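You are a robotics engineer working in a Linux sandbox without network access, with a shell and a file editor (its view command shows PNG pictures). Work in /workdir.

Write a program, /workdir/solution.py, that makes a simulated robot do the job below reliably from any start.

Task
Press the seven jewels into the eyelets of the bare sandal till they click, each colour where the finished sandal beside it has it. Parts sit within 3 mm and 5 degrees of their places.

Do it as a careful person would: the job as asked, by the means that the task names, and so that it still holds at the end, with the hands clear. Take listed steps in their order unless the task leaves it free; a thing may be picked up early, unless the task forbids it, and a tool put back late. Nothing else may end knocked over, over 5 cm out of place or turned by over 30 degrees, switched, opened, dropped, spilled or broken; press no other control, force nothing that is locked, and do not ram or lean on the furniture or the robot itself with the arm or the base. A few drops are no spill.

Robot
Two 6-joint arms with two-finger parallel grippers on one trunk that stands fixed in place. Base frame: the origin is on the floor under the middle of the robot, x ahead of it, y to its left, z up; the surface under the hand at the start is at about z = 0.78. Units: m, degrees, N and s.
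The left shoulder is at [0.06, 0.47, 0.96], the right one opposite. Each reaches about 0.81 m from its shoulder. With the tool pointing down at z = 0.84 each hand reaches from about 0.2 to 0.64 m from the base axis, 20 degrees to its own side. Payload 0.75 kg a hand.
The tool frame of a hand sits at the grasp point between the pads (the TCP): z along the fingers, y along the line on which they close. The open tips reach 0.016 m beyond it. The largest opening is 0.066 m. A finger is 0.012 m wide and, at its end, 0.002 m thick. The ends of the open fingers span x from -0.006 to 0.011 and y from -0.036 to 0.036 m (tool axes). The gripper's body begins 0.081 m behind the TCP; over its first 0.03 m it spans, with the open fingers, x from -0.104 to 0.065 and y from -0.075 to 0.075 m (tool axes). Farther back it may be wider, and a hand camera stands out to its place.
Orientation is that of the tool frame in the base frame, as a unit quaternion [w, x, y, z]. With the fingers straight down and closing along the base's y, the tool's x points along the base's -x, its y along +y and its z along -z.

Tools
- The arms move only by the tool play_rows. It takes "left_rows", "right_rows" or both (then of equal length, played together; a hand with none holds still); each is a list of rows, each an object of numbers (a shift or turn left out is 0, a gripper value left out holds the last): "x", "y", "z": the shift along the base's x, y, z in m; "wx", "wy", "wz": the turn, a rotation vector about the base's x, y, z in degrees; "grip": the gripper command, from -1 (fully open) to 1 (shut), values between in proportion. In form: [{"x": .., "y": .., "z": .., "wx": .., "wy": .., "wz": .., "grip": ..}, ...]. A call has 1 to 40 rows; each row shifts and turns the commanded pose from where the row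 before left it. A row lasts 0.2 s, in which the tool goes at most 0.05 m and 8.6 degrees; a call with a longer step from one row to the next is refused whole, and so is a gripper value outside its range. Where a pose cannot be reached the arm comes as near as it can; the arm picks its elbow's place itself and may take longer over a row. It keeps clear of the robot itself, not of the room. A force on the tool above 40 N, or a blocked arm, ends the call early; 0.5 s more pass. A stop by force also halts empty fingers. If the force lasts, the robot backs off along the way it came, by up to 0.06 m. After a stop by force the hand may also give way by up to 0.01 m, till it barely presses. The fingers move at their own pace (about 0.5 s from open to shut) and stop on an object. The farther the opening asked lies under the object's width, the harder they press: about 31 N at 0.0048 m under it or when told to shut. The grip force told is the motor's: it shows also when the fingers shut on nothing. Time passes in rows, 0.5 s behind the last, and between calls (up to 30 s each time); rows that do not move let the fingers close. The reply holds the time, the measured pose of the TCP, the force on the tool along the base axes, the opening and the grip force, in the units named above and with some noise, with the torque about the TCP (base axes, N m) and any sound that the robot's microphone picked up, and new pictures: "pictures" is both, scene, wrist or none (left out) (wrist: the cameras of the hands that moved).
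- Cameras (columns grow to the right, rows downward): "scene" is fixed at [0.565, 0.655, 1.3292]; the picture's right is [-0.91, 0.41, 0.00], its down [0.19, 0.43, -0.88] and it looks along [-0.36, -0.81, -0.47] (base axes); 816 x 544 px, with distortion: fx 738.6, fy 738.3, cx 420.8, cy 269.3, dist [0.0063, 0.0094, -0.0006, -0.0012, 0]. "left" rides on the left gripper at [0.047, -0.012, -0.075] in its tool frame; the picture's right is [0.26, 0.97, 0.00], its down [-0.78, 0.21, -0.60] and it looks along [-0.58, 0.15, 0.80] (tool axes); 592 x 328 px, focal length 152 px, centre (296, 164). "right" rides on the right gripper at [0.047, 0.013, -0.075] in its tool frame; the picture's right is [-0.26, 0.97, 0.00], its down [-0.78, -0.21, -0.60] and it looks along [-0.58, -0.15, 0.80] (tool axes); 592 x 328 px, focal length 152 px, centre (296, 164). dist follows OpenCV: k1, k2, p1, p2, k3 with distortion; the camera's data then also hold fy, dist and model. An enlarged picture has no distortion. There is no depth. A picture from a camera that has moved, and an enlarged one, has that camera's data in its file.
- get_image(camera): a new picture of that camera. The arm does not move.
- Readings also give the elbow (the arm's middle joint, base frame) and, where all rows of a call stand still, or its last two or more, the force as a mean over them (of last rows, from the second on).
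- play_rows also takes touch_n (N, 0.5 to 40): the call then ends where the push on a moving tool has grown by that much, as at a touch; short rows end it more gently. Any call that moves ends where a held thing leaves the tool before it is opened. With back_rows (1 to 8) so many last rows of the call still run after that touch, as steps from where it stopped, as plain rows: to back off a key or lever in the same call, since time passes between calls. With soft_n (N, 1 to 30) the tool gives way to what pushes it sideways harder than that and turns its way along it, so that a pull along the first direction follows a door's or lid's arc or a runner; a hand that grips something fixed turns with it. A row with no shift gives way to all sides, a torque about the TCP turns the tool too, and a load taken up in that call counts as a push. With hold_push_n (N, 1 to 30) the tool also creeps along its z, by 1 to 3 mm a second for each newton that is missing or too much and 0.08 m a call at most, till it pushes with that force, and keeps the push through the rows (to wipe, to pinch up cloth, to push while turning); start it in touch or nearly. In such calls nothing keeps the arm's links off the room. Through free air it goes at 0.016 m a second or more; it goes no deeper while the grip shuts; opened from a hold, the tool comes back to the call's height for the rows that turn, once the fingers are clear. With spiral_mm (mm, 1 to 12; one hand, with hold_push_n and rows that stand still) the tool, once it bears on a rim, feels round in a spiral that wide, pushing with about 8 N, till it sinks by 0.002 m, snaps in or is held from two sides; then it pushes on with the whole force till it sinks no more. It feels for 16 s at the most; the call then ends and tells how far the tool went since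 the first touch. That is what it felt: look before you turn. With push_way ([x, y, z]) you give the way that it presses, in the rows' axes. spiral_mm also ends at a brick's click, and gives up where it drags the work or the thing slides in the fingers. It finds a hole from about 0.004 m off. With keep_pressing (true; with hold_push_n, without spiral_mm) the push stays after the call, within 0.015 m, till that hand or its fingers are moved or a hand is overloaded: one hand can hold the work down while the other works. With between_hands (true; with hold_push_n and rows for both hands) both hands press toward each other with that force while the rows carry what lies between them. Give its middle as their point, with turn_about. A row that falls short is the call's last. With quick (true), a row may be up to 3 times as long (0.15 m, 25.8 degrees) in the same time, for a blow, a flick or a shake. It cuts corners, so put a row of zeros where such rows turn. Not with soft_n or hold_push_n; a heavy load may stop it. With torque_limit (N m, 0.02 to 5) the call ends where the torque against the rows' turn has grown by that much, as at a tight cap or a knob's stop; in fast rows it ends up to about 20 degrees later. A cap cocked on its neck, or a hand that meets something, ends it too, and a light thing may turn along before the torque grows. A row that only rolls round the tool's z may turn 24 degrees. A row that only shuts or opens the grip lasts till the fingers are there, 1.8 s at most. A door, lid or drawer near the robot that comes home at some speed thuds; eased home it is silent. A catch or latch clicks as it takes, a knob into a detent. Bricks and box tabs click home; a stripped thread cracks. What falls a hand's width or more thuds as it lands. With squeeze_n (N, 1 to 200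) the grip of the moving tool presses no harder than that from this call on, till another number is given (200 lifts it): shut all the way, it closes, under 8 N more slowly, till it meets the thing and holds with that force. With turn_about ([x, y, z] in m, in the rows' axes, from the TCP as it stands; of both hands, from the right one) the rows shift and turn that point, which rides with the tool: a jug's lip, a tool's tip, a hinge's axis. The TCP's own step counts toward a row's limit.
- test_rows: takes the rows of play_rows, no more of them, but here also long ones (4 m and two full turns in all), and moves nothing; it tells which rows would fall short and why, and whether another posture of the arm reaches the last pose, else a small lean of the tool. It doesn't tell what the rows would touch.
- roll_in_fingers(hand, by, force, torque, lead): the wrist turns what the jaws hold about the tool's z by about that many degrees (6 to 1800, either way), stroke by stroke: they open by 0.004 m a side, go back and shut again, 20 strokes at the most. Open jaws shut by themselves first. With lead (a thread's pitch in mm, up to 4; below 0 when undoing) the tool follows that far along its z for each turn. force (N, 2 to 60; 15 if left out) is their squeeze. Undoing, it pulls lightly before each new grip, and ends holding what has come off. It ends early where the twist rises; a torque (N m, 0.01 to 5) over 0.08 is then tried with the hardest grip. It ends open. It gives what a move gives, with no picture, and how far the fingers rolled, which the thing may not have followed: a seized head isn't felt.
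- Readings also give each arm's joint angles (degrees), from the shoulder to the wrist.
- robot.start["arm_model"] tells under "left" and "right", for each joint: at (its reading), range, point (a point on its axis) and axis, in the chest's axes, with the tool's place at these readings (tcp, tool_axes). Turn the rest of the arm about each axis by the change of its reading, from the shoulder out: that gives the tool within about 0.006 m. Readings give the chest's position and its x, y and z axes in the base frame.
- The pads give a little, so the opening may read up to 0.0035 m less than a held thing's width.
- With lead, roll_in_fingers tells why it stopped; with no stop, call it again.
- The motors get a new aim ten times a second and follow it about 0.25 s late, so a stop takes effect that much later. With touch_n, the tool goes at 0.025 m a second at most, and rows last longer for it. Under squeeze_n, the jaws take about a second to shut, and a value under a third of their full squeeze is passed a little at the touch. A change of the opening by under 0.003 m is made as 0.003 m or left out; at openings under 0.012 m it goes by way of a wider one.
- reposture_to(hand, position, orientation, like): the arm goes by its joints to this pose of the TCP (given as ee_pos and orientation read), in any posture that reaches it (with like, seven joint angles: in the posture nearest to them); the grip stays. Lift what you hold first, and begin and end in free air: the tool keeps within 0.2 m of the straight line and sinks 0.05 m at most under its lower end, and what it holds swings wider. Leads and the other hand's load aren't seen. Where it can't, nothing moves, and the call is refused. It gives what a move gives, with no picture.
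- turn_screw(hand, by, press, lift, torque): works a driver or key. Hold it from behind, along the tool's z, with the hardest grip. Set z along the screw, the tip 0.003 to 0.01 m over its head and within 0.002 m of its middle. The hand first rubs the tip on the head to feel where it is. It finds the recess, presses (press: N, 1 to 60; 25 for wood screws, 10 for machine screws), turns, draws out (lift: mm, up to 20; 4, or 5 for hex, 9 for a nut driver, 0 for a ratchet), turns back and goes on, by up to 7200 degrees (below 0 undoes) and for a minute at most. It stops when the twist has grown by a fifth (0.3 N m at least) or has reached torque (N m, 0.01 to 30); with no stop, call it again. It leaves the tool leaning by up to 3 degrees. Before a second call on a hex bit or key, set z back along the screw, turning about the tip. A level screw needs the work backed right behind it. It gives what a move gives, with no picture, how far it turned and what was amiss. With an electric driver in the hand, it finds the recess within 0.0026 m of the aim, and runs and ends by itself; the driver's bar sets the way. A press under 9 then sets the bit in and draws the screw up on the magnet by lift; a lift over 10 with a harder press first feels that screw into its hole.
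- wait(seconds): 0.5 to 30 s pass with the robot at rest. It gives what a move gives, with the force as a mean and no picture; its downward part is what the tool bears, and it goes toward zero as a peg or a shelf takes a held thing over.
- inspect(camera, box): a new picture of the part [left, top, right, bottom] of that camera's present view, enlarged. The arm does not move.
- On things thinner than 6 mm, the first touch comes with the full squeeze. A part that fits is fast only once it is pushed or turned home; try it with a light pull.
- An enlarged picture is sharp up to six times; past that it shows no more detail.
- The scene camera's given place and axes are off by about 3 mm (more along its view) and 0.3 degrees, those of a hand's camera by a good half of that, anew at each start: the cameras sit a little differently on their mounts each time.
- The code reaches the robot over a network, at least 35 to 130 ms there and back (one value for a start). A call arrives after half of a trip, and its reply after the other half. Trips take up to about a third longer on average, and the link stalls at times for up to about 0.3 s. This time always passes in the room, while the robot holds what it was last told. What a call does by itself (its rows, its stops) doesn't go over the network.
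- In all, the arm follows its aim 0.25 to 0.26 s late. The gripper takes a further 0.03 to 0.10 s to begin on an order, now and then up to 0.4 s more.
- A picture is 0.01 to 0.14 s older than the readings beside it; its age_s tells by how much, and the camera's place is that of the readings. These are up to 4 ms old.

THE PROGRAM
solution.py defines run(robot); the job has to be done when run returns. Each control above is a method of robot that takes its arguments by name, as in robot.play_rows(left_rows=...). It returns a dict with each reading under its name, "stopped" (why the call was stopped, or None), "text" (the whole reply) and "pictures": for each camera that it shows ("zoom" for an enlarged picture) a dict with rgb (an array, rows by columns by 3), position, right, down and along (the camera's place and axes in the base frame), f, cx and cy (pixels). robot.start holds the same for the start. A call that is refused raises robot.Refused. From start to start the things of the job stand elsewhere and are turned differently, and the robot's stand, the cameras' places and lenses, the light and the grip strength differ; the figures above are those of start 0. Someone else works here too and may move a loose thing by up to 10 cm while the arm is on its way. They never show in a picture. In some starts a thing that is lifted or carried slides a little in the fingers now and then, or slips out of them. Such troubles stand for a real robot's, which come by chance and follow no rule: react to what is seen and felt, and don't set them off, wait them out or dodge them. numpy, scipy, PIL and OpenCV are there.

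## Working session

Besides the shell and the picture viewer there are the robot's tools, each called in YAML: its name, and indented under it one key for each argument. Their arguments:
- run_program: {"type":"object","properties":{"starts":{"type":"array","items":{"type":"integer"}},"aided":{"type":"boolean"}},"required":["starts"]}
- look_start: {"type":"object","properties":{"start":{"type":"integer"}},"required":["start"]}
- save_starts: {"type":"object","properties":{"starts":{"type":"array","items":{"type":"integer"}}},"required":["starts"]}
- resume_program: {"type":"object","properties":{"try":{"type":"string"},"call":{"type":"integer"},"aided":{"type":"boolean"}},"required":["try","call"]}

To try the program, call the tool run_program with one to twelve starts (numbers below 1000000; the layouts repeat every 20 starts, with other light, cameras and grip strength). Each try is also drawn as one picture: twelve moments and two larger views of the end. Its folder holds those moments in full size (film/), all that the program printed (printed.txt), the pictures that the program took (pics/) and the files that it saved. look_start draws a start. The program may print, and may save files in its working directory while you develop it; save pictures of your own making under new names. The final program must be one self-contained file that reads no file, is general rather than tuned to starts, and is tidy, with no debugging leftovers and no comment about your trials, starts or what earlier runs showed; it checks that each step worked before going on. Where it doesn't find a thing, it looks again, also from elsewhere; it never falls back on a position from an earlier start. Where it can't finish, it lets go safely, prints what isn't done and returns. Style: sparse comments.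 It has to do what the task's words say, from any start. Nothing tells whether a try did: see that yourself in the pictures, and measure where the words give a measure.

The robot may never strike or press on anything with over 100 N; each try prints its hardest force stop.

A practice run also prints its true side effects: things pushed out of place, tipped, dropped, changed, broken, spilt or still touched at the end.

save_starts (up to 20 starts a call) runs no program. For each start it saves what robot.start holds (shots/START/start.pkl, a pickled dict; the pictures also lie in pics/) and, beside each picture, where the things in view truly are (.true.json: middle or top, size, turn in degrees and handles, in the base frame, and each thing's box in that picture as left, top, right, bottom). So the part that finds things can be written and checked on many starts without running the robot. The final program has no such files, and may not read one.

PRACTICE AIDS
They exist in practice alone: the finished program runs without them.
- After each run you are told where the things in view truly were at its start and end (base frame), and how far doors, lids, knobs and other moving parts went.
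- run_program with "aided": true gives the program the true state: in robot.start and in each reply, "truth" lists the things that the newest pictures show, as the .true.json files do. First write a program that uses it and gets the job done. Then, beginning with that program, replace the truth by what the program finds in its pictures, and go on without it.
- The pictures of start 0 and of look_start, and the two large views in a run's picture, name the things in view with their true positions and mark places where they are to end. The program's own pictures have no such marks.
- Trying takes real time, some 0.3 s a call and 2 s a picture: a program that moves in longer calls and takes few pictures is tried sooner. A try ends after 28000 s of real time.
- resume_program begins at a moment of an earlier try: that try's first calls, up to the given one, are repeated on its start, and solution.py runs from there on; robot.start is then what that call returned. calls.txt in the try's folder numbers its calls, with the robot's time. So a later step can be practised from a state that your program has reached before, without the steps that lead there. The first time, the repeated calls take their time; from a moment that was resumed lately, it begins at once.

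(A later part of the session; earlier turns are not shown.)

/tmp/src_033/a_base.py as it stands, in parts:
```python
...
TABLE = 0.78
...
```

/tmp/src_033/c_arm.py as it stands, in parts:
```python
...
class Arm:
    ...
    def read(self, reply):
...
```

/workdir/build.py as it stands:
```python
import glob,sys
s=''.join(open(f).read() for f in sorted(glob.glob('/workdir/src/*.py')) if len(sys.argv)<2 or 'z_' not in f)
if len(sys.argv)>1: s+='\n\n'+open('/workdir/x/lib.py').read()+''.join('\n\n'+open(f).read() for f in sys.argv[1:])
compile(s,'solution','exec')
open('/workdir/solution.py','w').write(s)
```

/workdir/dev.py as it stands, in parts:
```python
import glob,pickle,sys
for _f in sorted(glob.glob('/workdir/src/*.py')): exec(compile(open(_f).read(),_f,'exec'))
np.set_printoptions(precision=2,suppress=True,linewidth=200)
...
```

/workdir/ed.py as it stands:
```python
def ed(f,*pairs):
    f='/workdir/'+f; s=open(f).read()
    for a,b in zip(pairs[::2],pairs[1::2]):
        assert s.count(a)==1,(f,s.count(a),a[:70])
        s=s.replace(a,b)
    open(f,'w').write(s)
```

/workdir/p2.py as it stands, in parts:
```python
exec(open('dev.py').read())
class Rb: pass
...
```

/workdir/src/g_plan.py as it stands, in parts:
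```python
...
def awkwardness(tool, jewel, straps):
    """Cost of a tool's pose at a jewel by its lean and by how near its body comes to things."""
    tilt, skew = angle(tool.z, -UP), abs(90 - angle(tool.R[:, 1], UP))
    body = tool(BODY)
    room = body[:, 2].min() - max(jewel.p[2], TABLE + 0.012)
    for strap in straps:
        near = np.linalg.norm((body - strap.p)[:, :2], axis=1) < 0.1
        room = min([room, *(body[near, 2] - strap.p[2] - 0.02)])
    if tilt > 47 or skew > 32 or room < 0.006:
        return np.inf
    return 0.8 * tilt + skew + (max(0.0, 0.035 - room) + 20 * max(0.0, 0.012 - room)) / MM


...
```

View /workdir/v/m.png

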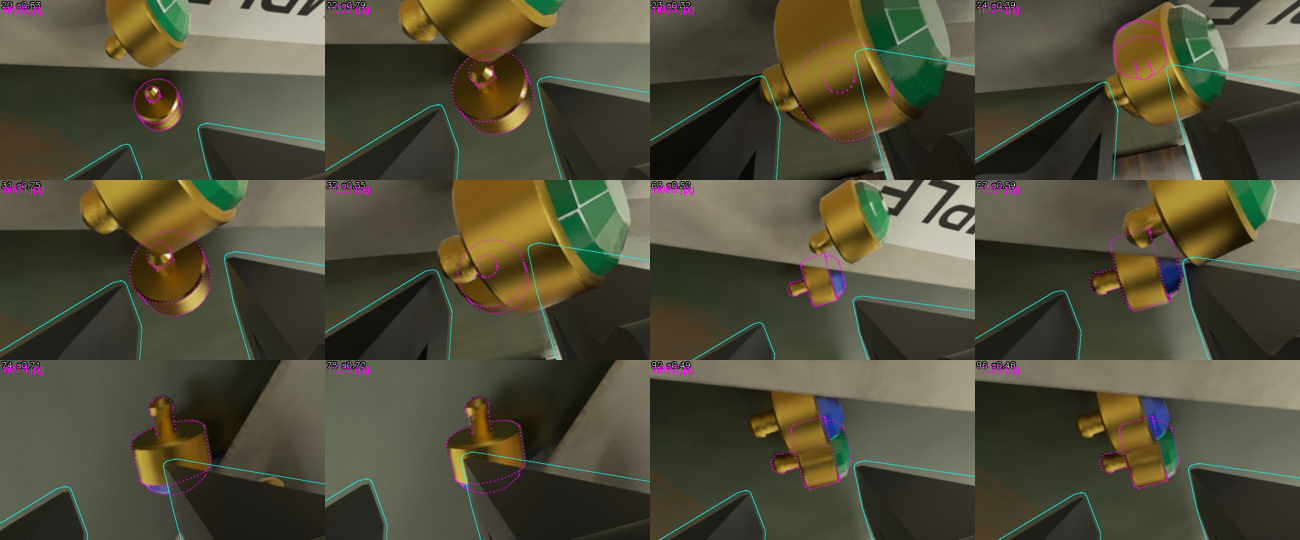

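```bash
cd /workdir && grep -H "at its end" runs/037_*/log.txt | sed 's/runs.//; s/log.txt//; s/(1 is at the shoulder)//; s/hand out of reach, approached as far as the arm can//' | cut -c1-170 | head; grep -h " take right" runs/037_*/log.txt | sed 's/ want.* q / /' | awk '{$1="";$2="";print}' | tr -d '[].' | awk '$12>55' ; python3 - <<'E'
from ed import ed
ed('src/g_plan.py','room = body[:, 2].min() - max(jewel.p[2], TABLE + 0.012)','room = body[:, 2].min() - np.clip(TABLE + 0.012, jewel.p[2], jewel.p[2] + 0.004)')
E
python3 ctx.py 029_start130 "joint 2 at" 0 8 8 | cut -c1-160
```

```text
  take right cup -147 skew -84 open 28 tilt 42  32 64 44 22 33 -33
  take right cup -138 skew 0 open 22 tilt 41 36 64 44 -3 31 5
  take right cup -138 skew -0 open 22 tilt 42 36 64 45 -3 29 4
  take right cup -127 skew 11 open 23 tilt 42 37 63 46 -9 30 13
  take right cup 48 skew 76 open 26 tilt 42  37 62 48 -10 29 14
  take right cup 136 skew 86 open 28 tilt 36 34 64 43 6 37 -9
  take right cup -84 skew -0 open 22 tilt 30  36 64 39 -3 47 -94
  take right cup -171 skew 87 open 25 tilt 42  34 62 48 8 29 -11
  take right cup 180 skew 87 open 25 tilt 42  34 62 48 8 29 -11
  take right cup -141 skew 86 open 25 tilt 42  34 64 45 8 30 -11
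  take right cup 46 skew 83 open 28 tilt 42  37 61 49 -10 28 14
  take right cup 53 skew 54 open 27 tilt 42  35 62 47 7 29 -11
  take right pin 137 skew 0 open 15 tilt 43 32 59 53 -4 25 5
  take right pin 116 skew -0 open 15 tilt 35  30 62 46 10 39 126
  take right cup 173 skew 4 open 24 tilt 42 33 60 51 -5 27 7
  take right cup -42 skew 0 open 24 tilt 42  34 62 49 9 28 -12
  take right pin 109 skew -0 open 15 tilt 33  36 65 39 0 43 -114
  take right cup 66 skew -79 open 28 tilt 36 36 64 42 -6 38 10
-- 029_start130
 585 plan cost 295 tight 3 walls [(17, 6)]
 586 take right cup -12 skew -0 open 22 tilt 31 want [ 6.8 -0. 13.9] q [ 41. 49. 65. -23. 42. 51.]
 589 n221 s0.14 at [585.9 -93.9 784.1] tilt 11 local [ 6. -1.5 80.7] [-0.64 -0.04 -0.77]
 590 n222 s0.82 at [578.8 -94.1 790.9] tilt 142 local [ 8.7 -0.8 71.3] [-0.13 -0.01 0.99]
 591 plan cost 304 tight 27 walls [(13, 1)]
 592 take right pin 123 skew 0 open 11 tilt 40 want [16.5 1.5 18.1] q [ 25. 63. 39. 42. 75. -138.]
 595 n223 s0.62 at [578.9 -85.2 784.8] tilt 140 local [40.6 -2.5 75.7] [ 0.8 -0.09 0.59]
 597 n224 s0.87 at [579.9 -89.3 786.7] tilt 141 local [21.5 1.9 33. ] [0.83 0.02 0.56]
 598 !! play_rows {'right hand out of reach, approached as far as the arm can': 'row 3 (row 3: joint 2 at its end (1 is at the shoulder); short by 0.0
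 599 n225 s0.86 at [579.9 -89.7 786.8] tilt 142 local [20.6 1.9 34.5] [0.83 0.02 0.55]
 600 !! far off right [17.2 8.8 1.8] F [23.4 10.7 -5. ]
 601 n226 s0.89 at [577.7 -88.2 787.2] tilt 141 local [ 27.8 -13.5 26.2] [ 0.83 -0.01 0.55]
 602 !! play_rows {'right hand out of reach, approached as far as the arm can': 'row 7 (row 7: joint 2 at its end (1 is at the shoulder); short by 0.0
 603 n227 s0.90 at [579.5 -89. 786.9] tilt 141 local [25.3 -3.6 20.4] [ 0.84 -0.01 0.54]
 603 misfit 4.79 
 604 !! play_rows {'right hand out of reach, approached as far as the arm can': 'row 3 (row 3: joint 2 at its end (1 is at the shoulder); short by 0.0
 605 n228 s0.88 at [579.5 -89.5 787.1] tilt 141 local [23.5 -3.9 19.4] [ 0.84 -0. 0.54]
```

```bash
cd /workdir && sed 's#/workdir/src/#/tmp/src_033/#' dev.py > /tmp/dev_old.py && sed "s#open('dev.py')#open('/tmp/dev_old.py')#" p2.py > /tmp/p2_old.py && (python3 /tmp/p2_old.py > /tmp/old.txt & python3 p2.py > /tmp/new.txt; wait); python3 - <<'E'
o=open('/tmp/old.txt').read().split('\n'); n=open('/tmp/new.txt').read().split('\n'); tot=0
for a,b in zip(o,n):
    if not a: continue
    s=a.split()[0]; A=a.split(' ',1)[1].rsplit(' ',1); B=b.split(' ',1)[1].rsplit(' ',1)
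    for x,y in zip(A[0].split('|'),B[0].split('|')):
        tot+=1
        if x!=y: print(s,x,' -> ',y)
print(tot,A[1],B[1])
E
```

```text
140 2.6s 3.4s
```

```bash
cd /workdir && python3 build.py && rm -rf /tmp/src_038 && cp -r src /tmp/src_038 && awk 'length>120' solution.py | wc -l && python3 -m pyflakes solution.py 2>&1 | head -5; grep -n "STAND_OFF\|room" solution.py
```

```text
0
python3.13: No module named pyflakes
495:        """How awkward the pose is: a stretched arm is inexact, and the wrist must keep room to turn."""
1112:STAND_OFF = 0.09
1119:    room = body[:, 2].min() - np.clip(TABLE + 0.012, jewel.p[2], jewel.p[2] + 0.004)
1122:        room = min([room, *(body[near, 2] - strap.p[2] - 0.02)])
1123:    if tilt > 47 or skew > 32 or room < 0.006:
1125:    return 0.8 * tilt + skew + (max(0.0, 0.035 - room) + 20 * max(0.0, 0.012 - room)) / MM
1135:        if cost < best[0] and hand.strain(tool.shifted(-STAND_OFF * tool.R @ WAY_IN)) < np.inf:
1140:def tightness(tool, grasp, eye, blocks, room):
1141:    """Cost of the fingers coming nearer to the blocks than room, in mm, and of blocks that hide the jewel."""
1146:    return 10 * max(0, room - tips) + 8 * max(0, room - 2 - higher) + 60 * touching + 5 * max(0, 3 - seen)
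1176:    """Cost, tool pose and grasp; after each miss the fingers get more room and come another way."""
1442:            hand.move(grasp.tool(jewel, tool.R, STAND_OFF))
```

run_program:
  starts: [412,413,414,415,416,417,418,419,420,424,430,431]
  aided: false

```text
start 412: the program ran to its end; ended at 908 s after 620 calls; force stops 0; side effects: none; picture: runs/038_start412/film.png
truly, at the start (base frame, m): red jewel middle [0.418, -0.123, 0.8], turned 123.0 degrees; white jewel middle [0.395, -0.003, 0.8], turned 44.0 degrees; white jewel middle [0.457, -0.13, 0.8], turned 154.0 degrees; green jewel middle [0.41, -0.196, 0.788], turned -42.0 degrees; green jewel middle [0.468, -0.009, 0.8], turned -21.0 degrees; blue jewel middle [0.345, -0.002, 0.8], turned 72.0 degrees; blue jewel middle [0.44, -0.043, 0.807], turned -90.0 degrees; bare sandal middle [0.378, 0.17, 0.822], turned 90.0 degrees; sandal board middle [0.44, 0.1, 0.792], turned -90.0 degrees; finished sandal middle [0.502, 0.17, 0.829], turned 90.0 degrees
truly, at the end (base frame, m): red jewel middle [0.378, 0.222, 0.853], turned -98.0 degrees; white jewel middle [0.35, 0.22, 0.853], turned -97.0 degrees; white jewel middle [0.406, 0.223, 0.853], turned -96.0 degrees; green jewel middle [0.362, 0.252, 0.851], turned 20.0 degrees; green jewel middle [0.391, 0.253, 0.851], turned -77.0 degrees; blue jewel middle [0.365, 0.19, 0.856], turned -78.0 degrees; blue jewel middle [0.395, 0.191, 0.856], turned 15.0 degrees; bare sandal middle [0.38, 0.174, 0.822], turned 93.0 degrees; finished sandal middle [0.502, 0.17, 0.829], turned 90.0 degrees; sandal board middle [0.44, 0.1, 0.792], turned -90.0 degrees; right bench drawer middle [0.456, -0.387, 0.662], slid to 0.0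 (shut 0.0, open 0.33); olive duster middle [0.656, 0.234, 0.793], its own corners [[0.718, 0.296, 0.781], [0.599, 0.275, 0.782], [0.599, 0.204, 0.782], [0.72, 0.198, 0.782]], 36% lying open; school shoe middle [0.671, 0.375, 0.815], turned 4.0 degrees; middle bench drawer middle [0.456, 0.12, 0.662], slid to 0.0 (shut 0.0, open 0.33); school shoe middle [0.669, 0.485, 0.815], turned 4.0 degrees
truly, parts that move: middle bench drawer slides from 0 (shut) to 330 (open) mm: 0 at the start, 0 to 0 on the way, 0 at the end; right bench drawer slides from 0 (shut) to 330 (open) mm: 0 at the start, 0 to 0 on the way, 0 at the end; left bench drawer slides from 0 (shut) to 330 (open) mm: 0 at the start, 0 to 0 on the way, 0 at the end; left small cupboard door turns from 0 (shut) to 112 (open) degrees: 0 at the start, 0 to 0 on the way, 0 at the end; right small cupboard door turns from 0 (shut) to 112 (open) degrees: 0 at the start, 0 to 0 on the way, 0 at the end
All seven jewels have clicked in and match the sample.

start 413: the program ran to its end; ended at 1023 s after 686 calls; force stops 0; side effects: none; picture: runs/038_start413/film.png
truly, at the start (base frame, m): red jewel middle [0.329, -0.269, 0.788], turned -95.0 degrees; white jewel middle [0.322, -0.108, 0.8], turned -9.0 degrees; white jewel middle [0.383, -0.242, 0.788], turned -173.0 degrees; green jewel middle [0.318, -0.247, 0.788], turned -85.0 degrees; green jewel middle [0.503, -0.172, 0.8], turned 153.0 degrees; blue jewel middle [0.377, -0.107, 0.802], turned 81.0 degrees; blue jewel middle [0.39, -0.187, 0.807], turned -169.0 degrees; bare sandal middle [0.328, 0.07, 0.822], turned 90.0 degrees; sandal board middle [0.39, 0.0, 0.792], turned -90.0 degrees; finished sandal middle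 [0.452, 0.07, 0.829], turned 90.0 degrees; middle bench drawer middle [0.406, 0.02, 0.662], slid to 0.0 (shut 0.0, open 0.33); right small cupboard door middle [0.774, -0.419, 1.002], turned to 0.0 degrees (shut 0.0, open 112.0); olive duster middle [0.606, 0.134, 0.793], its own corners [[0.668, 0.196, 0.781], [0.549, 0.175, 0.782], [0.549, 0.105, 0.782], [0.67, 0.099, 0.782]], 36% lying open
truly, at the end (base frame, m): red jewel middle [0.329, 0.117, 0.853], turned -100.0 degrees; white jewel middle [0.357, 0.117, 0.853], turned -100.0 degrees; white jewel middle [0.301, 0.117, 0.853], turned 110.0 degrees; green jewel middle [0.314, 0.148, 0.851], turned -10.0 degrees; green jewel middle [0.344, 0.148, 0.851], turned -69.0 degrees; blue jewel middle [0.344, 0.086, 0.856], turned -78.0 degrees; blue jewel middle [0.314, 0.086, 0.856], turned -75.0 degrees; bare sandal middle [0.329, 0.069, 0.822], turned 90.0 degrees; finished sandal middle [0.452, 0.07, 0.829], turned 90.0 degrees; school shoe middle [0.621, 0.275, 0.815], turned 4.0 degrees; school shoe middle [0.619, 0.385, 0.815], turned 4.0 degrees; sandal board middle [0.39, 0.0, 0.792], turned -90.0 degrees; olive duster middle [0.606, 0.134, 0.793], its own corners [[0.668, 0.196, 0.781], [0.549, 0.175, 0.782], [0.549, 0.105, 0.782], [0.67, 0.099, 0.782]], 36% lying open; left bench drawer middle [0.406, 0.527, 0.662], slid to 0.0 (shut 0.0, open 0.33); flat sandal middle [0.624, 0.537, 0.807], turned -12.0 degrees
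truly, parts that move: middle bench drawer slides from 0 (shut) to 330 (open) mm: 0 at the start, 0 to 0 on the way, 0 at the end; right small cupboard door turns from 0 (shut) to 112 (open) degrees: 0 at the start, 0 to 0 on the way, 0 at the end; left bench drawer slides from 0 (shut) to 330 (open) mm: 0 at the start, 0 to 0 on the way, 0 at the end; left small cupboard door turns from 0 (shut) to 112 (open) degrees: 0 at the start, 0 to 0 on the way, 0 at the end
A step did not work: something is in the fingers' way.
A step did not work: the hand came down beside the eyelet.
All seven jewels have clicked in and match the sample.

start 414: the program ran to its end; ended at 1133 s after 741 calls; force stops 0; side effects: none; picture: runs/038_start414/film.png
truly, at the start (base frame, m): red jewel middle [0.371, -0.135, 0.788], turned 78.0 degrees; white jewel middle [0.31, 0.007, 0.807], turned -90.0 degrees; white jewel middle [0.39, -0.037, 0.807], turned -90.0 degrees; green jewel middle [0.335, -0.108, 0.788], turned 54.0 degrees; green jewel middle [0.415, -0.099, 0.788], turned -70.0 degrees; blue jewel middle [0.35, 0.007, 0.807], turned -90.0 degrees; blue jewel middle [0.39, 0.007, 0.807], turned -90.0 degrees; bare sandal middle [0.328, 0.22, 0.822], turned 90.0 degrees; sandal board middle [0.39, 0.15, 0.792], turned -90.0 degrees; finished sandal middle [0.452, 0.22, 0.829], turned 90.0 degrees
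truly, at the end (base frame, m): red jewel middle [0.328, 0.269, 0.853], turned -103.0 degrees; white jewel middle [0.3, 0.269, 0.853], turned -11.0 degrees; white jewel middle [0.356, 0.269, 0.853], turned 12.0 degrees; green jewel middle [0.343, 0.3, 0.851], turned -99.0 degrees; green jewel middle [0.313, 0.3, 0.851], turned 169.0 degrees; blue jewel middle [0.343, 0.238, 0.856], turned 45.0 degrees; blue jewel middle [0.313, 0.238, 0.856], turned -11.0 degrees; bare sandal middle [0.329, 0.221, 0.822], turned 90.0 degrees; finished sandal middle [0.452, 0.22, 0.829], turned 90.0 degrees; sandal board middle [0.39, 0.15, 0.792], turned -90.0 degrees; olive duster middle [0.606, 0.284, 0.793], its own corners [[0.668, 0.346, 0.781], [0.549, 0.325, 0.782], [0.549, 0.255, 0.782], [0.67, 0.249, 0.782]], 36% lying open; school shoe middle [0.621, 0.425, 0.815], turned 4.0 degrees; middle bench drawer middle [0.406, 0.17, 0.662], slid to 0.0 (shut 0.0, open 0.33); school shoe middle [0.619, 0.535, 0.815], turned 4.0 degrees; tie of the olive duster middle [0.705, 0.28, 0.782]
truly, parts that move: middle bench drawer slides from 0 (shut) to 330 (open) mm: 0 at the start, 0 to 0 on the way, 0 at the end; left small cupboard door turns from 0 (shut) to 112 (open) degrees: 0 at the start, 0 to 0 on the way, 0 at the end; right small cupboard door turns from 0 (shut) to 112 (open) degrees: 0 at the start, 0 to 0 on the way, 0 at the end; left bench drawer slides from 0 (shut) to 330 (open) mm: 0 at the start, 0 to 0 on the way, 0 at the end
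A step did not work: the jewel has turned in the fingers.
A step did not work: the right arm was stopped (stopped in row 35 (right hand): the held thing left the tool; the commanded pose is now the measured one).
All seven jewels have clicked in and match the sample.

start 415: the program ran to its end; ended at 1030 s after 701 calls; force stops 1, the hardest at 40 N; side effects: none; picture: runs/038_start415/film.png
truly, at the start (base frame, m): red jewel middle [0.276, -0.203, 0.8], turned 51.0 degrees; white jewel middle [0.34, -0.086, 0.8], turned 33.0 degrees; white jewel middle [0.39, -0.187, 0.807], turned -90.0 degrees; green jewel middle [0.336, -0.226, 0.8], turned 110.0 degrees; green jewel middle [0.394, -0.243, 0.788], turned -177.0 degrees; blue jewel middle [0.281, -0.112, 0.8], turned 101.0 degrees; blue jewel middle [0.38, -0.106, 0.802], turned 101.0 degrees; bare sandal middle [0.328, 0.07, 0.822], turned 90.0 degrees; sandal board middle [0.39, 0.0, 0.792], turned -90.0 degrees; finished sandal middle [0.452, 0.07, 0.829], turned 90.0 degrees; middle bench drawer middle [0.406, 0.02, 0.662], slid to 0.0 (shut 0.0, open 0.33); olive duster middle [0.606, 0.134, 0.793], its own corners [[0.668, 0.196, 0.781], [0.549, 0.175, 0.782], [0.549, 0.105, 0.782], [0.67, 0.099, 0.782]], 36% lying open
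truly, at the end (base frame, m): red jewel middle [0.327, 0.119, 0.853], turned -128.0 degrees; white jewel middle [0.299, 0.119, 0.853], turned -81.0 degrees; white jewel middle [0.355, 0.119, 0.853], turned 19.0 degrees; green jewel middle [0.342, 0.15, 0.851], turned 42.0 degrees; green jewel middle [0.312, 0.15, 0.851], turned -111.0 degrees; blue jewel middle [0.343, 0.088, 0.856], turned -76.0 degrees; blue jewel middle [0.313, 0.088, 0.856], turned -75.0 degrees; bare sandal middle [0.328, 0.071, 0.822], turned 91.0 degrees; finished sandal middle [0.452, 0.07, 0.829], turned 90.0 degrees; school shoe middle [0.619, 0.385, 0.815], turned 4.0 degrees; school shoe middle [0.621, 0.275, 0.815], turned 4.0 degrees; sandal board middle [0.39, 0.0, 0.792], turned -90.0 degrees; left bench drawer middle [0.406, 0.527, 0.662], slid to 0.0 (shut 0.0, open 0.33); olive duster middle [0.606, 0.134, 0.793], its own corners [[0.668, 0.196, 0.781], [0.549, 0.175, 0.782], [0.549, 0.105, 0.782], [0.67, 0.099, 0.782]], 36% lying open; flat sandal middle [0.624, 0.537, 0.807], turned -12.0 degrees
truly, parts that move: middle bench drawer slides from 0 (shut) to 330 (open) mm: 0 at the start, 0 to 0 on the way, 0 at the end; left bench drawer slides from 0 (shut) to 330 (open) mm: 0 at the start, 0 to 0 on the way, 0 at the end; left small cupboard door turns from 0 (shut) to 112 (open) degrees: 0 at the start, 0 to 0 on the way, 0 at the end; right bench drawer slides from 0 (shut) to 330 (open) mm: 0 at the start, 0 to 0 on the way, 0 at the end; right small cupboard door turns from 0 (shut) to 112 (open) degrees: 0 at the start, 0 to 0 on the way, 0 at the end
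A step did not work: the fingers did not close on the jewel.
A step did not work: the hand came down beside the eyelet.
All seven jewels have clicked in and match the sample.

start 416: the program ran to its end; ended at 1148 s after 742 calls; force stops 0; side effects: none; picture: runs/038_start416/film.png
truly, at the start (base frame, m): red jewel middle [0.373, -0.283, 0.788], turned 26.0 degrees; white jewel middle [0.365, -0.106, 0.802], turned 70.0 degrees; white jewel middle [0.444, -0.273, 0.788], turned 26.0 degrees; green jewel middle [0.329, -0.18, 0.8], turned 32.0 degrees; green jewel middle [0.487, -0.272, 0.788], turned 14.0 degrees; blue jewel middle [0.4, -0.143, 0.807], turned -90.0 degrees; blue jewel middle [0.44, -0.143, 0.807], turned -90.0 degrees; bare sandal middle [0.378, 0.07, 0.822], turned 90.0 degrees; sandal board middle [0.44, 0.0, 0.792], turned -90.0 degrees; finished sandal middle [0.502, 0.07, 0.829], turned 90.0 degrees; middle bench drawer middle [0.456, 0.02, 0.662], slid to 0.0 (shut 0.0, open 0.33); right bench drawer middle [0.456, -0.487, 0.662], slid to 0.0 (shut 0.0, open 0.33)
truly, at the end (base frame, m): red jewel middle [0.378, 0.121, 0.853], turned 52.0 degrees; white jewel middle [0.406, 0.122, 0.853], turned -41.0 degrees; white jewel middle [0.35, 0.12, 0.853], turned -98.0 degrees; green jewel middle [0.392, 0.152, 0.851], turned -99.0 degrees; green jewel middle [0.362, 0.151, 0.851], turned -98.0 degrees; blue jewel middle [0.394, 0.09, 0.856], turned 19.0 degrees; blue jewel middle [0.364, 0.089, 0.856], turned -7.0 degrees; bare sandal middle [0.379, 0.073, 0.822], turned 92.0 degrees; finished sandal middle [0.502, 0.07, 0.829], turned 90.0 degrees; right bench drawer middle [0.456, -0.487, 0.662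], slid to 0.0 (shut 0.0, open 0.33); sandal board middle [0.44, 0.0, 0.792], turned -90.0 degrees; school shoe middle [0.669, 0.385, 0.815], turned 4.0 degrees; school shoe middle [0.671, 0.275, 0.815], turned 4.0 degrees; left bench drawer middle [0.456, 0.527, 0.662], slid to 0.0 (shut 0.0, open 0.33); olive duster middle [0.656, 0.134, 0.793], its own corners [[0.718, 0.196, 0.781], [0.599, 0.175, 0.782], [0.599, 0.104, 0.782], [0.72, 0.098, 0.782]], 36% lying open
truly, parts that move: middle bench drawer slides from 0 (shut) to 330 (open) mm: 0 at the start, 0 to 0 on the way, 0 at the end; right bench drawer slides from 0 (shut) to 330 (open) mm: 0 at the start, 0 to 0 on the way, 0 at the end; left bench drawer slides from 0 (shut) to 330 (open) mm: 0 at the start, 0 to 0 on the way, 0 at the end; left small cupboard door turns from 0 (shut) to 112 (open) degrees: 0 at the start, 0 to 0 on the way, 0 at the end; right small cupboard door turns from 0 (shut) to 112 (open) degrees: 0 at the start, 0 to 0 on the way, 0 at the end
A step did not work: the jewel is not where it was.
A jewel has come loose again.
A step did not work: the right arm was stopped (stopped in row 5 (right hand): the held thing left the tool; the commanded pose is now the measured one).
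All seven jewels have clicked in and match the sample.

start 417: the program ran to its end; ended at 1558 s after 1053 calls; force stops 0; side effects: none; picture: runs/038_start417/film.png
truly, at the start (base frame, m): red jewel middle [0.4, -0.143, 0.788], turned -10.0 degrees; white jewel middle [0.381, -0.118, 0.8], turned 169.0 degrees; white jewel middle [0.439, -0.146, 0.788], turned -43.0 degrees; green jewel middle [0.328, -0.145, 0.788], turned -144.0 degrees; green jewel middle [0.478, -0.153, 0.788], turned 0.0 degrees; blue jewel middle [0.364, -0.009, 0.8], turned -114.0 degrees; blue jewel middle [0.484, -0.008, 0.8], turned 64.0 degrees; bare sandal middle [0.378, 0.17, 0.822], turned 90.0 degrees; sandal board middle [0.44, 0.1, 0.792], turned -90.0 degrees; finished sandal middle [0.502, 0.17, 0.829], turned 90.0 degrees; middle bench drawer middle [0.456, 0.12, 0.662], slid to 0.0 (shut 0.0, open 0.33); olive duster middle [0.656, 0.234, 0.793], its own corners [[0.718, 0.296, 0.781], [0.599, 0.275, 0.782], [0.599, 0.205, 0.782], [0.72, 0.199, 0.782]], 36% lying open
truly, at the end (base frame, m): red jewel middle [0.375, 0.22, 0.853], turned 58.0 degrees; white jewel middle [0.403, 0.221, 0.853], turned -73.0 degrees; white jewel middle [0.347, 0.219, 0.853], turned -77.0 degrees; green jewel middle [0.389, 0.251, 0.851], turned -67.0 degrees; green jewel middle [0.359, 0.25, 0.851], turned -65.0 degrees; blue jewel middle [0.391, 0.189, 0.856], turned -67.0 degrees; blue jewel middle [0.361, 0.188, 0.856], turned -30.0 degrees; bare sandal middle [0.376, 0.172, 0.822], turned 92.0 degrees; finished sandal middle [0.502, 0.17, 0.829], turned 90.0 degrees; sandal board middle [0.44, 0.1, 0.792], turned -90.0 degrees; right bench drawer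 middle [0.456, -0.387, 0.662], slid to 0.0 (shut 0.0, open 0.33); olive duster middle [0.656, 0.234, 0.793], its own corners [[0.718, 0.296, 0.781], [0.599, 0.275, 0.782], [0.599, 0.205, 0.782], [0.72, 0.199, 0.782]], 36% lying open; school shoe middle [0.671, 0.375, 0.815], turned 4.0 degrees; middle bench drawer middle [0.456, 0.12, 0.662], slid to 0.0 (shut 0.0, open 0.33); school shoe middle [0.669, 0.485, 0.815], turned 4.0 degrees
truly, parts that move: middle bench drawer slides from 0 (shut) to 330 (open) mm: 0 at the start, 0 to 0 on the way, 0 at the end; left bench drawer slides from 0 (shut) to 330 (open) mm: 0 at the start, 0 to 0 on the way, 0 at the end; left small cupboard door turns from 0 (shut) to 112 (open) degrees: 0 at the start, 0 to 0 on the way, 0 at the end; right small cupboard door turns from 0 (shut) to 112 (open) degrees: 0 at the start, 0 to 0 on the way, 0 at the end; right bench drawer slides from 0 (shut) to 330 (open) mm: 0 at the start, 0 to 0 on the way, 0 at the end
A step did not work: the jewel has turned in the fingers.
A step did not work: something is in the fingers' way.
A step did not work: the jewel is not where it was.
A step did not work: something is in the fingers' way.
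A step did not work: something is in the fingers' way.
A step did not work: something is in the fingers' way.
All seven jewels have clicked in and match the sample.

start 418: the program ran to its end; ended at 955 s after 628 calls; force stops 0; side effects: none; picture: runs/038_start418/film.png
truly, at the start (base frame, m): red jewel middle [0.424, -0.069, 0.8], turned 18.0 degrees; white jewel middle [0.329, 0.015, 0.8], turned -147.0 degrees; white jewel middle [0.465, -0.1, 0.788], turned 7.0 degrees; green jewel middle [0.326, -0.118, 0.788], turned -164.0 degrees; green jewel middle [0.529, 0.05, 0.8], turned 4.0 degrees; blue jewel middle [0.362, 0.045, 0.8], turned 11.0 degrees; blue jewel middle [0.44, 0.007, 0.807], turned -90.0 degrees; bare sandal middle [0.378, 0.22, 0.822], turned 90.0 degrees; sandal board middle [0.44, 0.15, 0.792], turned -90.0 degrees; finished sandal middle [0.502, 0.22, 0.829], turned 90.0 degrees; middle bench drawer middle [0.456, 0.17, 0.662], slid to 0.0 (shut 0.0, open 0.33); olive duster middle [0.656, 0.284, 0.793], its own corners [[0.718, 0.346, 0.781], [0.599, 0.325, 0.782], [0.599, 0.254, 0.782], [0.72, 0.248, 0.782]], 36% lying open; school shoe middle [0.671, 0.425, 0.815], turned 4.0 degrees
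truly, at the end (base frame, m): red jewel middle [0.377, 0.268, 0.853], turned -100.0 degrees; white jewel middle [0.349, 0.267, 0.853], turned -41.0 degrees; white jewel middle [0.405, 0.268, 0.853], turned -100.0 degrees; green jewel middle [0.361, 0.298, 0.851], turned 172.0 degrees; green jewel middle [0.391, 0.299, 0.851], turned -166.0 degrees; blue jewel middle [0.392, 0.237, 0.856], turned -135.0 degrees; blue jewel middle [0.362, 0.236, 0.856], turned 14.0 degrees; bare sandal middle [0.377, 0.22, 0.822], turned 90.0 degrees; finished sandal middle [0.501, 0.219, 0.829], turned 90.0 degrees; sandal board middle [0.439, 0.149, 0.792], turned -90.0 degrees; right bench drawer middle [0.456, -0.337, 0.662], slid to 0.0 (shut 0.0, open 0.33); olive duster middle [0.656, 0.284, 0.793], its own corners [[0.718, 0.346, 0.781], [0.599, 0.325, 0.782], [0.599, 0.254, 0.782], [0.72, 0.248, 0.782]], 36% lying open; school shoe middle [0.671, 0.425, 0.815], turned 4.0 degrees; school shoe middle [0.669, 0.535, 0.815], turned 4.0 degrees
truly, parts that move: middle bench drawer slides from 0 (shut) to 330 (open) mm: 0 at the start, 0 to 0 on the way, 0 at the end; right bench drawer slides from 0 (shut) to 330 (open) mm: 0 at the start, 0 to 0 on the way, 0 at the end; left small cupboard door turns from 0 (shut) to 112 (open) degrees: 0 at the start, 0 to 0 on the way, 0 at the end; right small cupboard door turns from 0 (shut) to 112 (open) degrees: 0 at the start, 0 to 0 on the way, 0 at the end
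All seven jewels have clicked in and match the sample.

start 419: the program ran to its end; ended at 1577 s after 954 calls; force stops 0; side effects: none; picture: runs/038_start419/film.png
truly, at the start (base frame, m): red jewel middle [0.279, -0.182, 0.8], turned -4.0 degrees; white jewel middle [0.31, -0.143, 0.807], turned -90.0 degrees; white jewel middle [0.39, -0.187, 0.807], turned -90.0 degrees; green jewel middle [0.343, -0.217, 0.8], turned -3.0 degrees; green jewel middle [0.439, -0.226, 0.8], turned 51.0 degrees; blue jewel middle [0.317, -0.089, 0.8], turned 107.0 degrees; blue jewel middle [0.39, -0.143, 0.807], turned -90.0 degrees; bare sandal middle [0.328, 0.07, 0.822], turned 90.0 degrees; finished sandal middle [0.452, 0.07, 0.829], turned 90.0 degrees; sandal board middle [0.39, 0.0, 0.792], turned -90.0 degrees; olive duster middle [0.606, 0.134, 0.793], its own corners [[0.668, 0.196, 0.781], [0.549, 0.175, 0.782], [0.549, 0.105, 0.782], [0.67, 0.099, 0.782]], 36% lying open; middle bench drawer middle [0.406, 0.02, 0.662], slid to 0.0 (shut 0.0, open 0.33); right small cupboard door middle [0.774, -0.419, 1.002], turned to 0.0 degrees (shut 0.0, open 112.0); school shoe middle [0.621, 0.275, 0.815], turned 4.0 degrees; tie of the olive duster middle [0.705, 0.13, 0.782]
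truly, at the end (base frame, m): red jewel middle [0.328, 0.119, 0.853], turned -128.0 degrees; white jewel middle [0.3, 0.119, 0.853], turned -11.0 degrees; white jewel middle [0.75, -0.384, 0.788], turned 172.0 degrees; green jewel middle [0.312, 0.15, 0.851], turned -103.0 degrees; green jewel middle [0.342, 0.15, 0.851], turned -41.0 degrees; blue jewel middle [0.313, 0.088, 0.856], turned -103.0 degrees; blue jewel middle [0.343, 0.088, 0.856], turned -13.0 degrees; bare sandal middle [0.328, 0.071, 0.822], turned 91.0 degrees; finished sandal middle [0.452, 0.07, 0.829], turned 90.0 degrees; school shoe middle [0.619, 0.385, 0.815], turned 4.0 degrees; school shoe middle [0.621, 0.275, 0.815], turned 4.0 degrees; right bench drawer middle [0.406, -0.487, 0.662], slid to 0.0 (shut 0.0, open 0.33); sandal board middle [0.39, 0.0, 0.792], turned -90.0 degrees; left bench drawer middle [0.406, 0.527, 0.662], slid to 0.0 (shut 0.0, open 0.33); olive duster middle [0.606, 0.134, 0.793], its own corners [[0.668, 0.196, 0.781], [0.549, 0.175, 0.782], [0.549, 0.105, 0.782], [0.67, 0.099, 0.782]], 36% lying open; flat sandal middle [0.624, 0.537, 0.807], turned -12.0 degrees
truly, parts that move: middle bench drawer slides from 0 (shut) to 330 (open) mm: 0 at the start, 0 to 0 on the way, 0 at the end; right small cupboard door turns from 0 (shut) to 112 (open) degrees: 0 at the start, 0 to 0 on the way, -0 at the end; left bench drawer slides from 0 (shut) to 330 (open) mm: 0 at the start, 0 to 0 on the way, 0 at the end; right bench drawer slides from 0 (shut) to 330 (open) mm: 0 at the start, 0 to 0 on the way, 0 at the end; left small cupboard door turns from 0 (shut) to 112 (open) degrees: 0 at the start, 0 to 0 on the way, 0 at the end; brown shoe box lid turns from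 0 (shut) to 150 (open) degrees: -0 at the start, -0 to -0 on the way, -0 at the end
A step did not work: the jewel is not where it was.
A step did not work: the right arm was stopped (stopped in row 8 (right hand): the held thing left the tool; the commanded pose is now the measured one).
A step did not work: no more jewels are to be found.
A step did not work: no more jewels are to be found.
A step did not work: no more jewels are to be found.
A step did not work: no more jewels are to be found.
Not done: no jewel of the right colour has clicked into these eyelets: middle right; no more jewels are to be found.

start 420: the program ran to its end; ended at 1307 s after 881 calls; force stops 0; side effects: none; picture: runs/038_start420/film.png
truly, at the start (base frame, m): red jewel middle [0.352, -0.155, 0.788], turned -116.0 degrees; white jewel middle [0.409, -0.002, 0.8], turned 77.0 degrees; white jewel middle [0.447, -0.125, 0.8], turned 158.0 degrees; green jewel middle [0.399, -0.143, 0.788], turned -50.0 degrees; green jewel middle [0.525, -0.057, 0.8], turned 44.0 degrees; blue jewel middle [0.303, -0.055, 0.787], turned -9.0 degrees; blue jewel middle [0.44, -0.043, 0.807], turned -90.0 degrees; bare sandal middle [0.378, 0.17, 0.822], turned 90.0 degrees; sandal board middle [0.44, 0.1, 0.792], turned -90.0 degrees; finished sandal middle [0.502, 0.17, 0.829], turned 90.0 degrees; middle bench drawer middle [0.456, 0.12, 0.662], slid to 0.0 (shut 0.0, open 0.33); olive duster middle [0.656, 0.234, 0.793], its own corners [[0.718, 0.296, 0.781], [0.599, 0.275, 0.782], [0.599, 0.205, 0.782], [0.72, 0.199, 0.782]], 36% lying open
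truly, at the end (base frame, m): red jewel middle [0.378, 0.218, 0.853], turned -130.0 degrees; white jewel middle [0.406, 0.218, 0.853], turned -129.0 degrees; white jewel middle [0.35, 0.217, 0.853], turned -73.0 degrees; green jewel middle [0.363, 0.249, 0.851], turned -98.0 degrees; green jewel middle [0.393, 0.249, 0.851], turned -101.0 degrees; blue jewel middle [0.394, 0.187, 0.856], turned 57.0 degrees; blue jewel middle [0.364, 0.187, 0.856], turned -37.0 degrees; bare sandal middle [0.379, 0.17, 0.822], turned 91.0 degrees; finished sandal middle [0.502, 0.17, 0.829], turned 90.0 degrees; sandal board middle [0.44, 0.1, 0.792], turned -90.0 degrees; right bench drawer middle [0.456, -0.387, 0.662], slid to 0.0 (shut 0.0, open 0.33); olive duster middle [0.656, 0.234, 0.793], its own corners [[0.718, 0.296, 0.781], [0.599, 0.275, 0.782], [0.599, 0.205, 0.782], [0.72, 0.199, 0.782]], 36% lying open; school shoe middle [0.671, 0.375, 0.815], turned 4.0 degrees; middle bench drawer middle [0.456, 0.12, 0.662], slid to 0.0 (shut 0.0, open 0.33); school shoe middle [0.669, 0.485, 0.815], turned 4.0 degrees
truly, parts that move: middle bench drawer slides from 0 (shut) to 330 (open) mm: 0 at the start, 0 to 0 on the way, 0 at the end; right bench drawer slides from 0 (shut) to 330 (open) mm: 0 at the start, 0 to 0 on the way, 0 at the end; left small cupboard door turns from 0 (shut) to 112 (open) degrees: 0 at the start, 0 to 0 on the way, 0 at the end; right small cupboard door turns from 0 (shut) to 112 (open) degrees: 0 at the start, 0 to 0 on the way, 0 at the end
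A step did not work: something is in the fingers' way.
A step did not work: the jewel is not where it was.
A step did not work: something is in the fingers' way.
All seven jewels have clicked in and match the sample.

start 424: the program ran to its end; ended at 975 s after 661 calls; force stops 0; side effects: none; picture: runs/038_start424/film.png
truly, at the start (base frame, m): red jewel middle [0.415, -0.157, 0.788], turned -40.0 degrees; white jewel middle [0.358, 0.008, 0.8], turned 75.0 degrees; white jewel middle [0.455, -0.126, 0.802], turned -86.0 degrees; green jewel middle [0.366, -0.141, 0.788], turned 2.0 degrees; green jewel middle [0.502, 0.0, 0.8], turned 73.0 degrees; blue jewel middle [0.4, -0.043, 0.807], turned -90.0 degrees; blue jewel middle [0.404, 0.003, 0.8], turned 67.0 degrees; bare sandal middle [0.378, 0.17, 0.822], turned 90.0 degrees; sandal board middle [0.44, 0.1, 0.792], turned -90.0 degrees; finished sandal middle [0.502, 0.17, 0.829], turned 90.0 degrees; middle bench drawer middle [0.456, 0.12, 0.662], slid to 0.0 (shut 0.0, open 0.33); olive duster middle [0.656, 0.234, 0.793], its own corners [[0.718, 0.296, 0.781], [0.599, 0.275, 0.782], [0.599, 0.205, 0.782], [0.72, 0.199, 0.782]], 36% lying open
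truly, at the end (base frame, m): red jewel middle [0.378, 0.219, 0.853], turned -79.0 degrees; white jewel middle [0.406, 0.219, 0.853], turned -111.0 degrees; white jewel middle [0.35, 0.219, 0.853], turned -40.0 degrees; green jewel middle [0.393, 0.25, 0.851], turned 77.0 degrees; green jewel middle [0.363, 0.25, 0.851], turned -50.0 degrees; blue jewel middle [0.363, 0.188, 0.856], turned 16.0 degrees; blue jewel middle [0.393, 0.188, 0.856], turned -102.0 degrees; bare sandal middle [0.378, 0.171, 0.822], turned 90.0 degrees; finished sandal middle [0.502, 0.17, 0.829], turned 90.0 degrees; sandal board middle [0.44, 0.1, 0.792], turned -90.0 degrees; right bench drawer middle [0.456, -0.387, 0.662], slid to 0.0 (shut 0.0, open 0.33); olive duster middle [0.656, 0.234, 0.793], its own corners [[0.718, 0.296, 0.781], [0.599, 0.275, 0.782], [0.599, 0.205, 0.782], [0.72, 0.199, 0.782]], 36% lying open; school shoe middle [0.671, 0.375, 0.815], turned 4.0 degrees; middle bench drawer middle [0.456, 0.12, 0.662], slid to 0.0 (shut 0.0, open 0.33); school shoe middle [0.669, 0.485, 0.815], turned 4.0 degrees
truly, parts that move: middle bench drawer slides from 0 (shut) to 330 (open) mm: 0 at the start, 0 to 0 on the way, 0 at the end; right bench drawer slides from 0 (shut) to 330 (open) mm: 0 at the start, 0 to 0 on the way, 0 at the end; right small cupboard door turns from 0 (shut) to 112 (open) degrees: 0 at the start, 0 to 0 on the way, 0 at the end; left small cupboard door turns from 0 (shut) to 112 (open) degrees: 0 at the start, 0 to 0 on the way, 0 at the end
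A step did not work: something is in the fingers' way.
All seven jewels have clicked in and match the sample.

start 430: the program ran to its end; ended at 1363 s after 875 calls; force stops 0; side effects: none; picture: runs/038_start430/film.png
truly, at the start (base frame, m): red jewel middle [0.418, -0.215, 0.788], turned 48.0 degrees; white jewel middle [0.366, -0.062, 0.802], turned 109.0 degrees; white jewel middle [0.457, -0.167, 0.8], turned 103.0 degrees; green jewel middle [0.36, -0.137, 0.807], turned -90.0 degrees; green jewel middle [0.579, -0.093, 0.79], turned -69.0 degrees; blue jewel middle [0.425, -0.063, 0.8], turned 92.0 degrees; blue jewel middle [0.461, -0.059, 0.8], turned 86.0 degrees; bare sandal middle [0.378, 0.12, 0.822], turned 90.0 degrees; sandal board middle [0.44, 0.05, 0.792], turned -90.0 degrees; finished sandal middle [0.502, 0.12, 0.829], turned 90.0 degrees; middle bench drawer middle [0.456, 0.07, 0.662], slid to 0.0 (shut 0.0, open 0.33); olive duster middle [0.656, 0.184, 0.793], its own corners [[0.718, 0.246, 0.781], [0.599, 0.225, 0.782], [0.599, 0.155, 0.782], [0.72, 0.149, 0.782]], 36% lying open
truly, at the end (base frame, m): red jewel middle [0.376, 0.169, 0.853], turned -78.0 degrees; white jewel middle [0.404, 0.169, 0.853], turned -79.0 degrees; white jewel middle [0.348, 0.168, 0.853], turned -100.0 degrees; green jewel middle [0.361, 0.2, 0.851], turned 45.0 degrees; green jewel middle [0.391, 0.2, 0.851], turned -120.0 degrees; blue jewel middle [0.362, 0.138, 0.856], turned -47.0 degrees; blue jewel middle [0.392, 0.138, 0.856], turned 80.0 degrees; bare sandal middle [0.377, 0.121, 0.822], turned 91.0 degrees; finished sandal middle [0.502, 0.12, 0.829], turned 90.0 degrees; right bench drawer middle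 [0.456, -0.437, 0.662], slid to 0.0 (shut 0.0, open 0.33); sandal board middle [0.44, 0.05, 0.792], turned -90.0 degrees; school shoe middle [0.671, 0.325, 0.815], turned 4.0 degrees; school shoe middle [0.669, 0.435, 0.815], turned 4.0 degrees; olive duster middle [0.656, 0.184, 0.793], its own corners [[0.718, 0.246, 0.781], [0.599, 0.225, 0.782], [0.599, 0.155, 0.782], [0.72, 0.149, 0.782]], 36% lying open; left bench drawer middle [0.456, 0.577, 0.662], slid to 0.0 (shut 0.0, open 0.33); middle bench drawer middle [0.456, 0.07, 0.662], slid to 0.0 (shut 0.0, open 0.33)
truly, parts that move: middle bench drawer slides from 0 (shut) to 330 (open) mm: 0 at the start, 0 to 0 on the way, 0 at the end; left bench drawer slides from 0 (shut) to 330 (open) mm: 0 at the start, 0 to 0 on the way, 0 at the end; left small cupboard door turns from 0 (shut) to 112 (open) degrees: 0 at the start, 0 to 0 on the way, 0 at the end; right small cupboard door turns from 0 (shut) to 112 (open) degrees: 0 at the start, 0 to 0 on the way, 0 at the end; right bench drawer slides from 0 (shut) to 330 (open) mm: 0 at the start, 0 to 0 on the way, 0 at the end
A step did not work: the jewel is not where it was.
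A step did not work: something is in the fingers' way.
All seven jewels have clicked in and match the sample.

start 431: the program ran to its end; ended at 1335 s after 822 calls; force stops 0; side effects: none; picture: runs/038_start431/film.png
truly, at the start (base frame, m): red jewel middle [0.373, -0.121, 0.788], turned -42.0 degrees; white jewel middle [0.322, 0.013, 0.802], turned 168.0 degrees; white jewel middle [0.42, -0.181, 0.788], turned 91.0 degrees; green jewel middle [0.339, -0.102, 0.788], turned 143.0 degrees; green jewel middle [0.56, -0.097, 0.788], turned -47.0 degrees; blue jewel middle [0.4, 0.007, 0.807], turned -90.0 degrees; blue jewel middle [0.452, 0.039, 0.8], turned 142.0 degrees; bare sandal middle [0.378, 0.22, 0.822], turned 90.0 degrees; sandal board middle [0.44, 0.15, 0.792], turned -90.0 degrees; finished sandal middle [0.502, 0.22, 0.829], turned 90.0 degrees; middle bench drawer middle [0.456, 0.17, 0.662], slid to 0.0 (shut 0.0, open 0.33); olive duster middle [0.656, 0.284, 0.793], its own corners [[0.718, 0.346, 0.781], [0.599, 0.325, 0.782], [0.599, 0.254, 0.782], [0.72, 0.248, 0.782]], 36% lying open
truly, at the end (base frame, m): red jewel middle [0.377, 0.269, 0.853], turned -98.0 degrees; white jewel middle [0.349, 0.268, 0.853], turned -101.0 degrees; white jewel middle [0.405, 0.269, 0.853], turned -167.0 degrees; green jewel middle [0.362, 0.299, 0.851], turned -109.0 degrees; green jewel middle [0.392, 0.3, 0.851], turned 138.0 degrees; blue jewel middle [0.393, 0.238, 0.856], turned 10.0 degrees; blue jewel middle [0.363, 0.238, 0.856], turned -90.0 degrees; bare sandal middle [0.378, 0.221, 0.822], turned 91.0 degrees; finished sandal middle [0.501, 0.219, 0.829], turned 90.0 degrees; sandal board middle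 [0.439, 0.149, 0.792], turned -90.0 degrees; right bench drawer middle [0.456, -0.337, 0.662], slid to 0.0 (shut 0.0, open 0.33); olive duster middle [0.656, 0.284, 0.793], its own corners [[0.718, 0.346, 0.781], [0.599, 0.325, 0.782], [0.599, 0.254, 0.782], [0.72, 0.248, 0.782]], 36% lying open; middle bench drawer middle [0.456, 0.17, 0.662], slid to 0.0 (shut 0.0, open 0.33); school shoe middle [0.671, 0.425, 0.815], turned 4.0 degrees; school shoe middle [0.669, 0.535, 0.815], turned 4.0 degrees
truly, parts that move: middle bench drawer slides from 0 (shut) to 330 (open) mm: 0 at the start, 0 to 0 on the way, 0 at the end; right bench drawer slides from 0 (shut) to 330 (open) mm: 0 at the start, 0 to 0 on the way, 0 at the end; left small cupboard door turns from 0 (shut) to 112 (open) degrees: 0 at the start, 0 to 0 on the way, 0 at the end; right small cupboard door turns from 0 (shut) to 112 (open) degrees: 0 at the start, 0 to 0 on the way, 0 at the end; left bench drawer slides from 0 (shut) to 330 (open) mm: 0 at the start, 0 to 0 on the way, 0 at the end
A step did not work: the fingers did not close on the jewel.
A step did not work: the fingers did not close on the jewel.
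All seven jewels have clicked in and match the sample.
```

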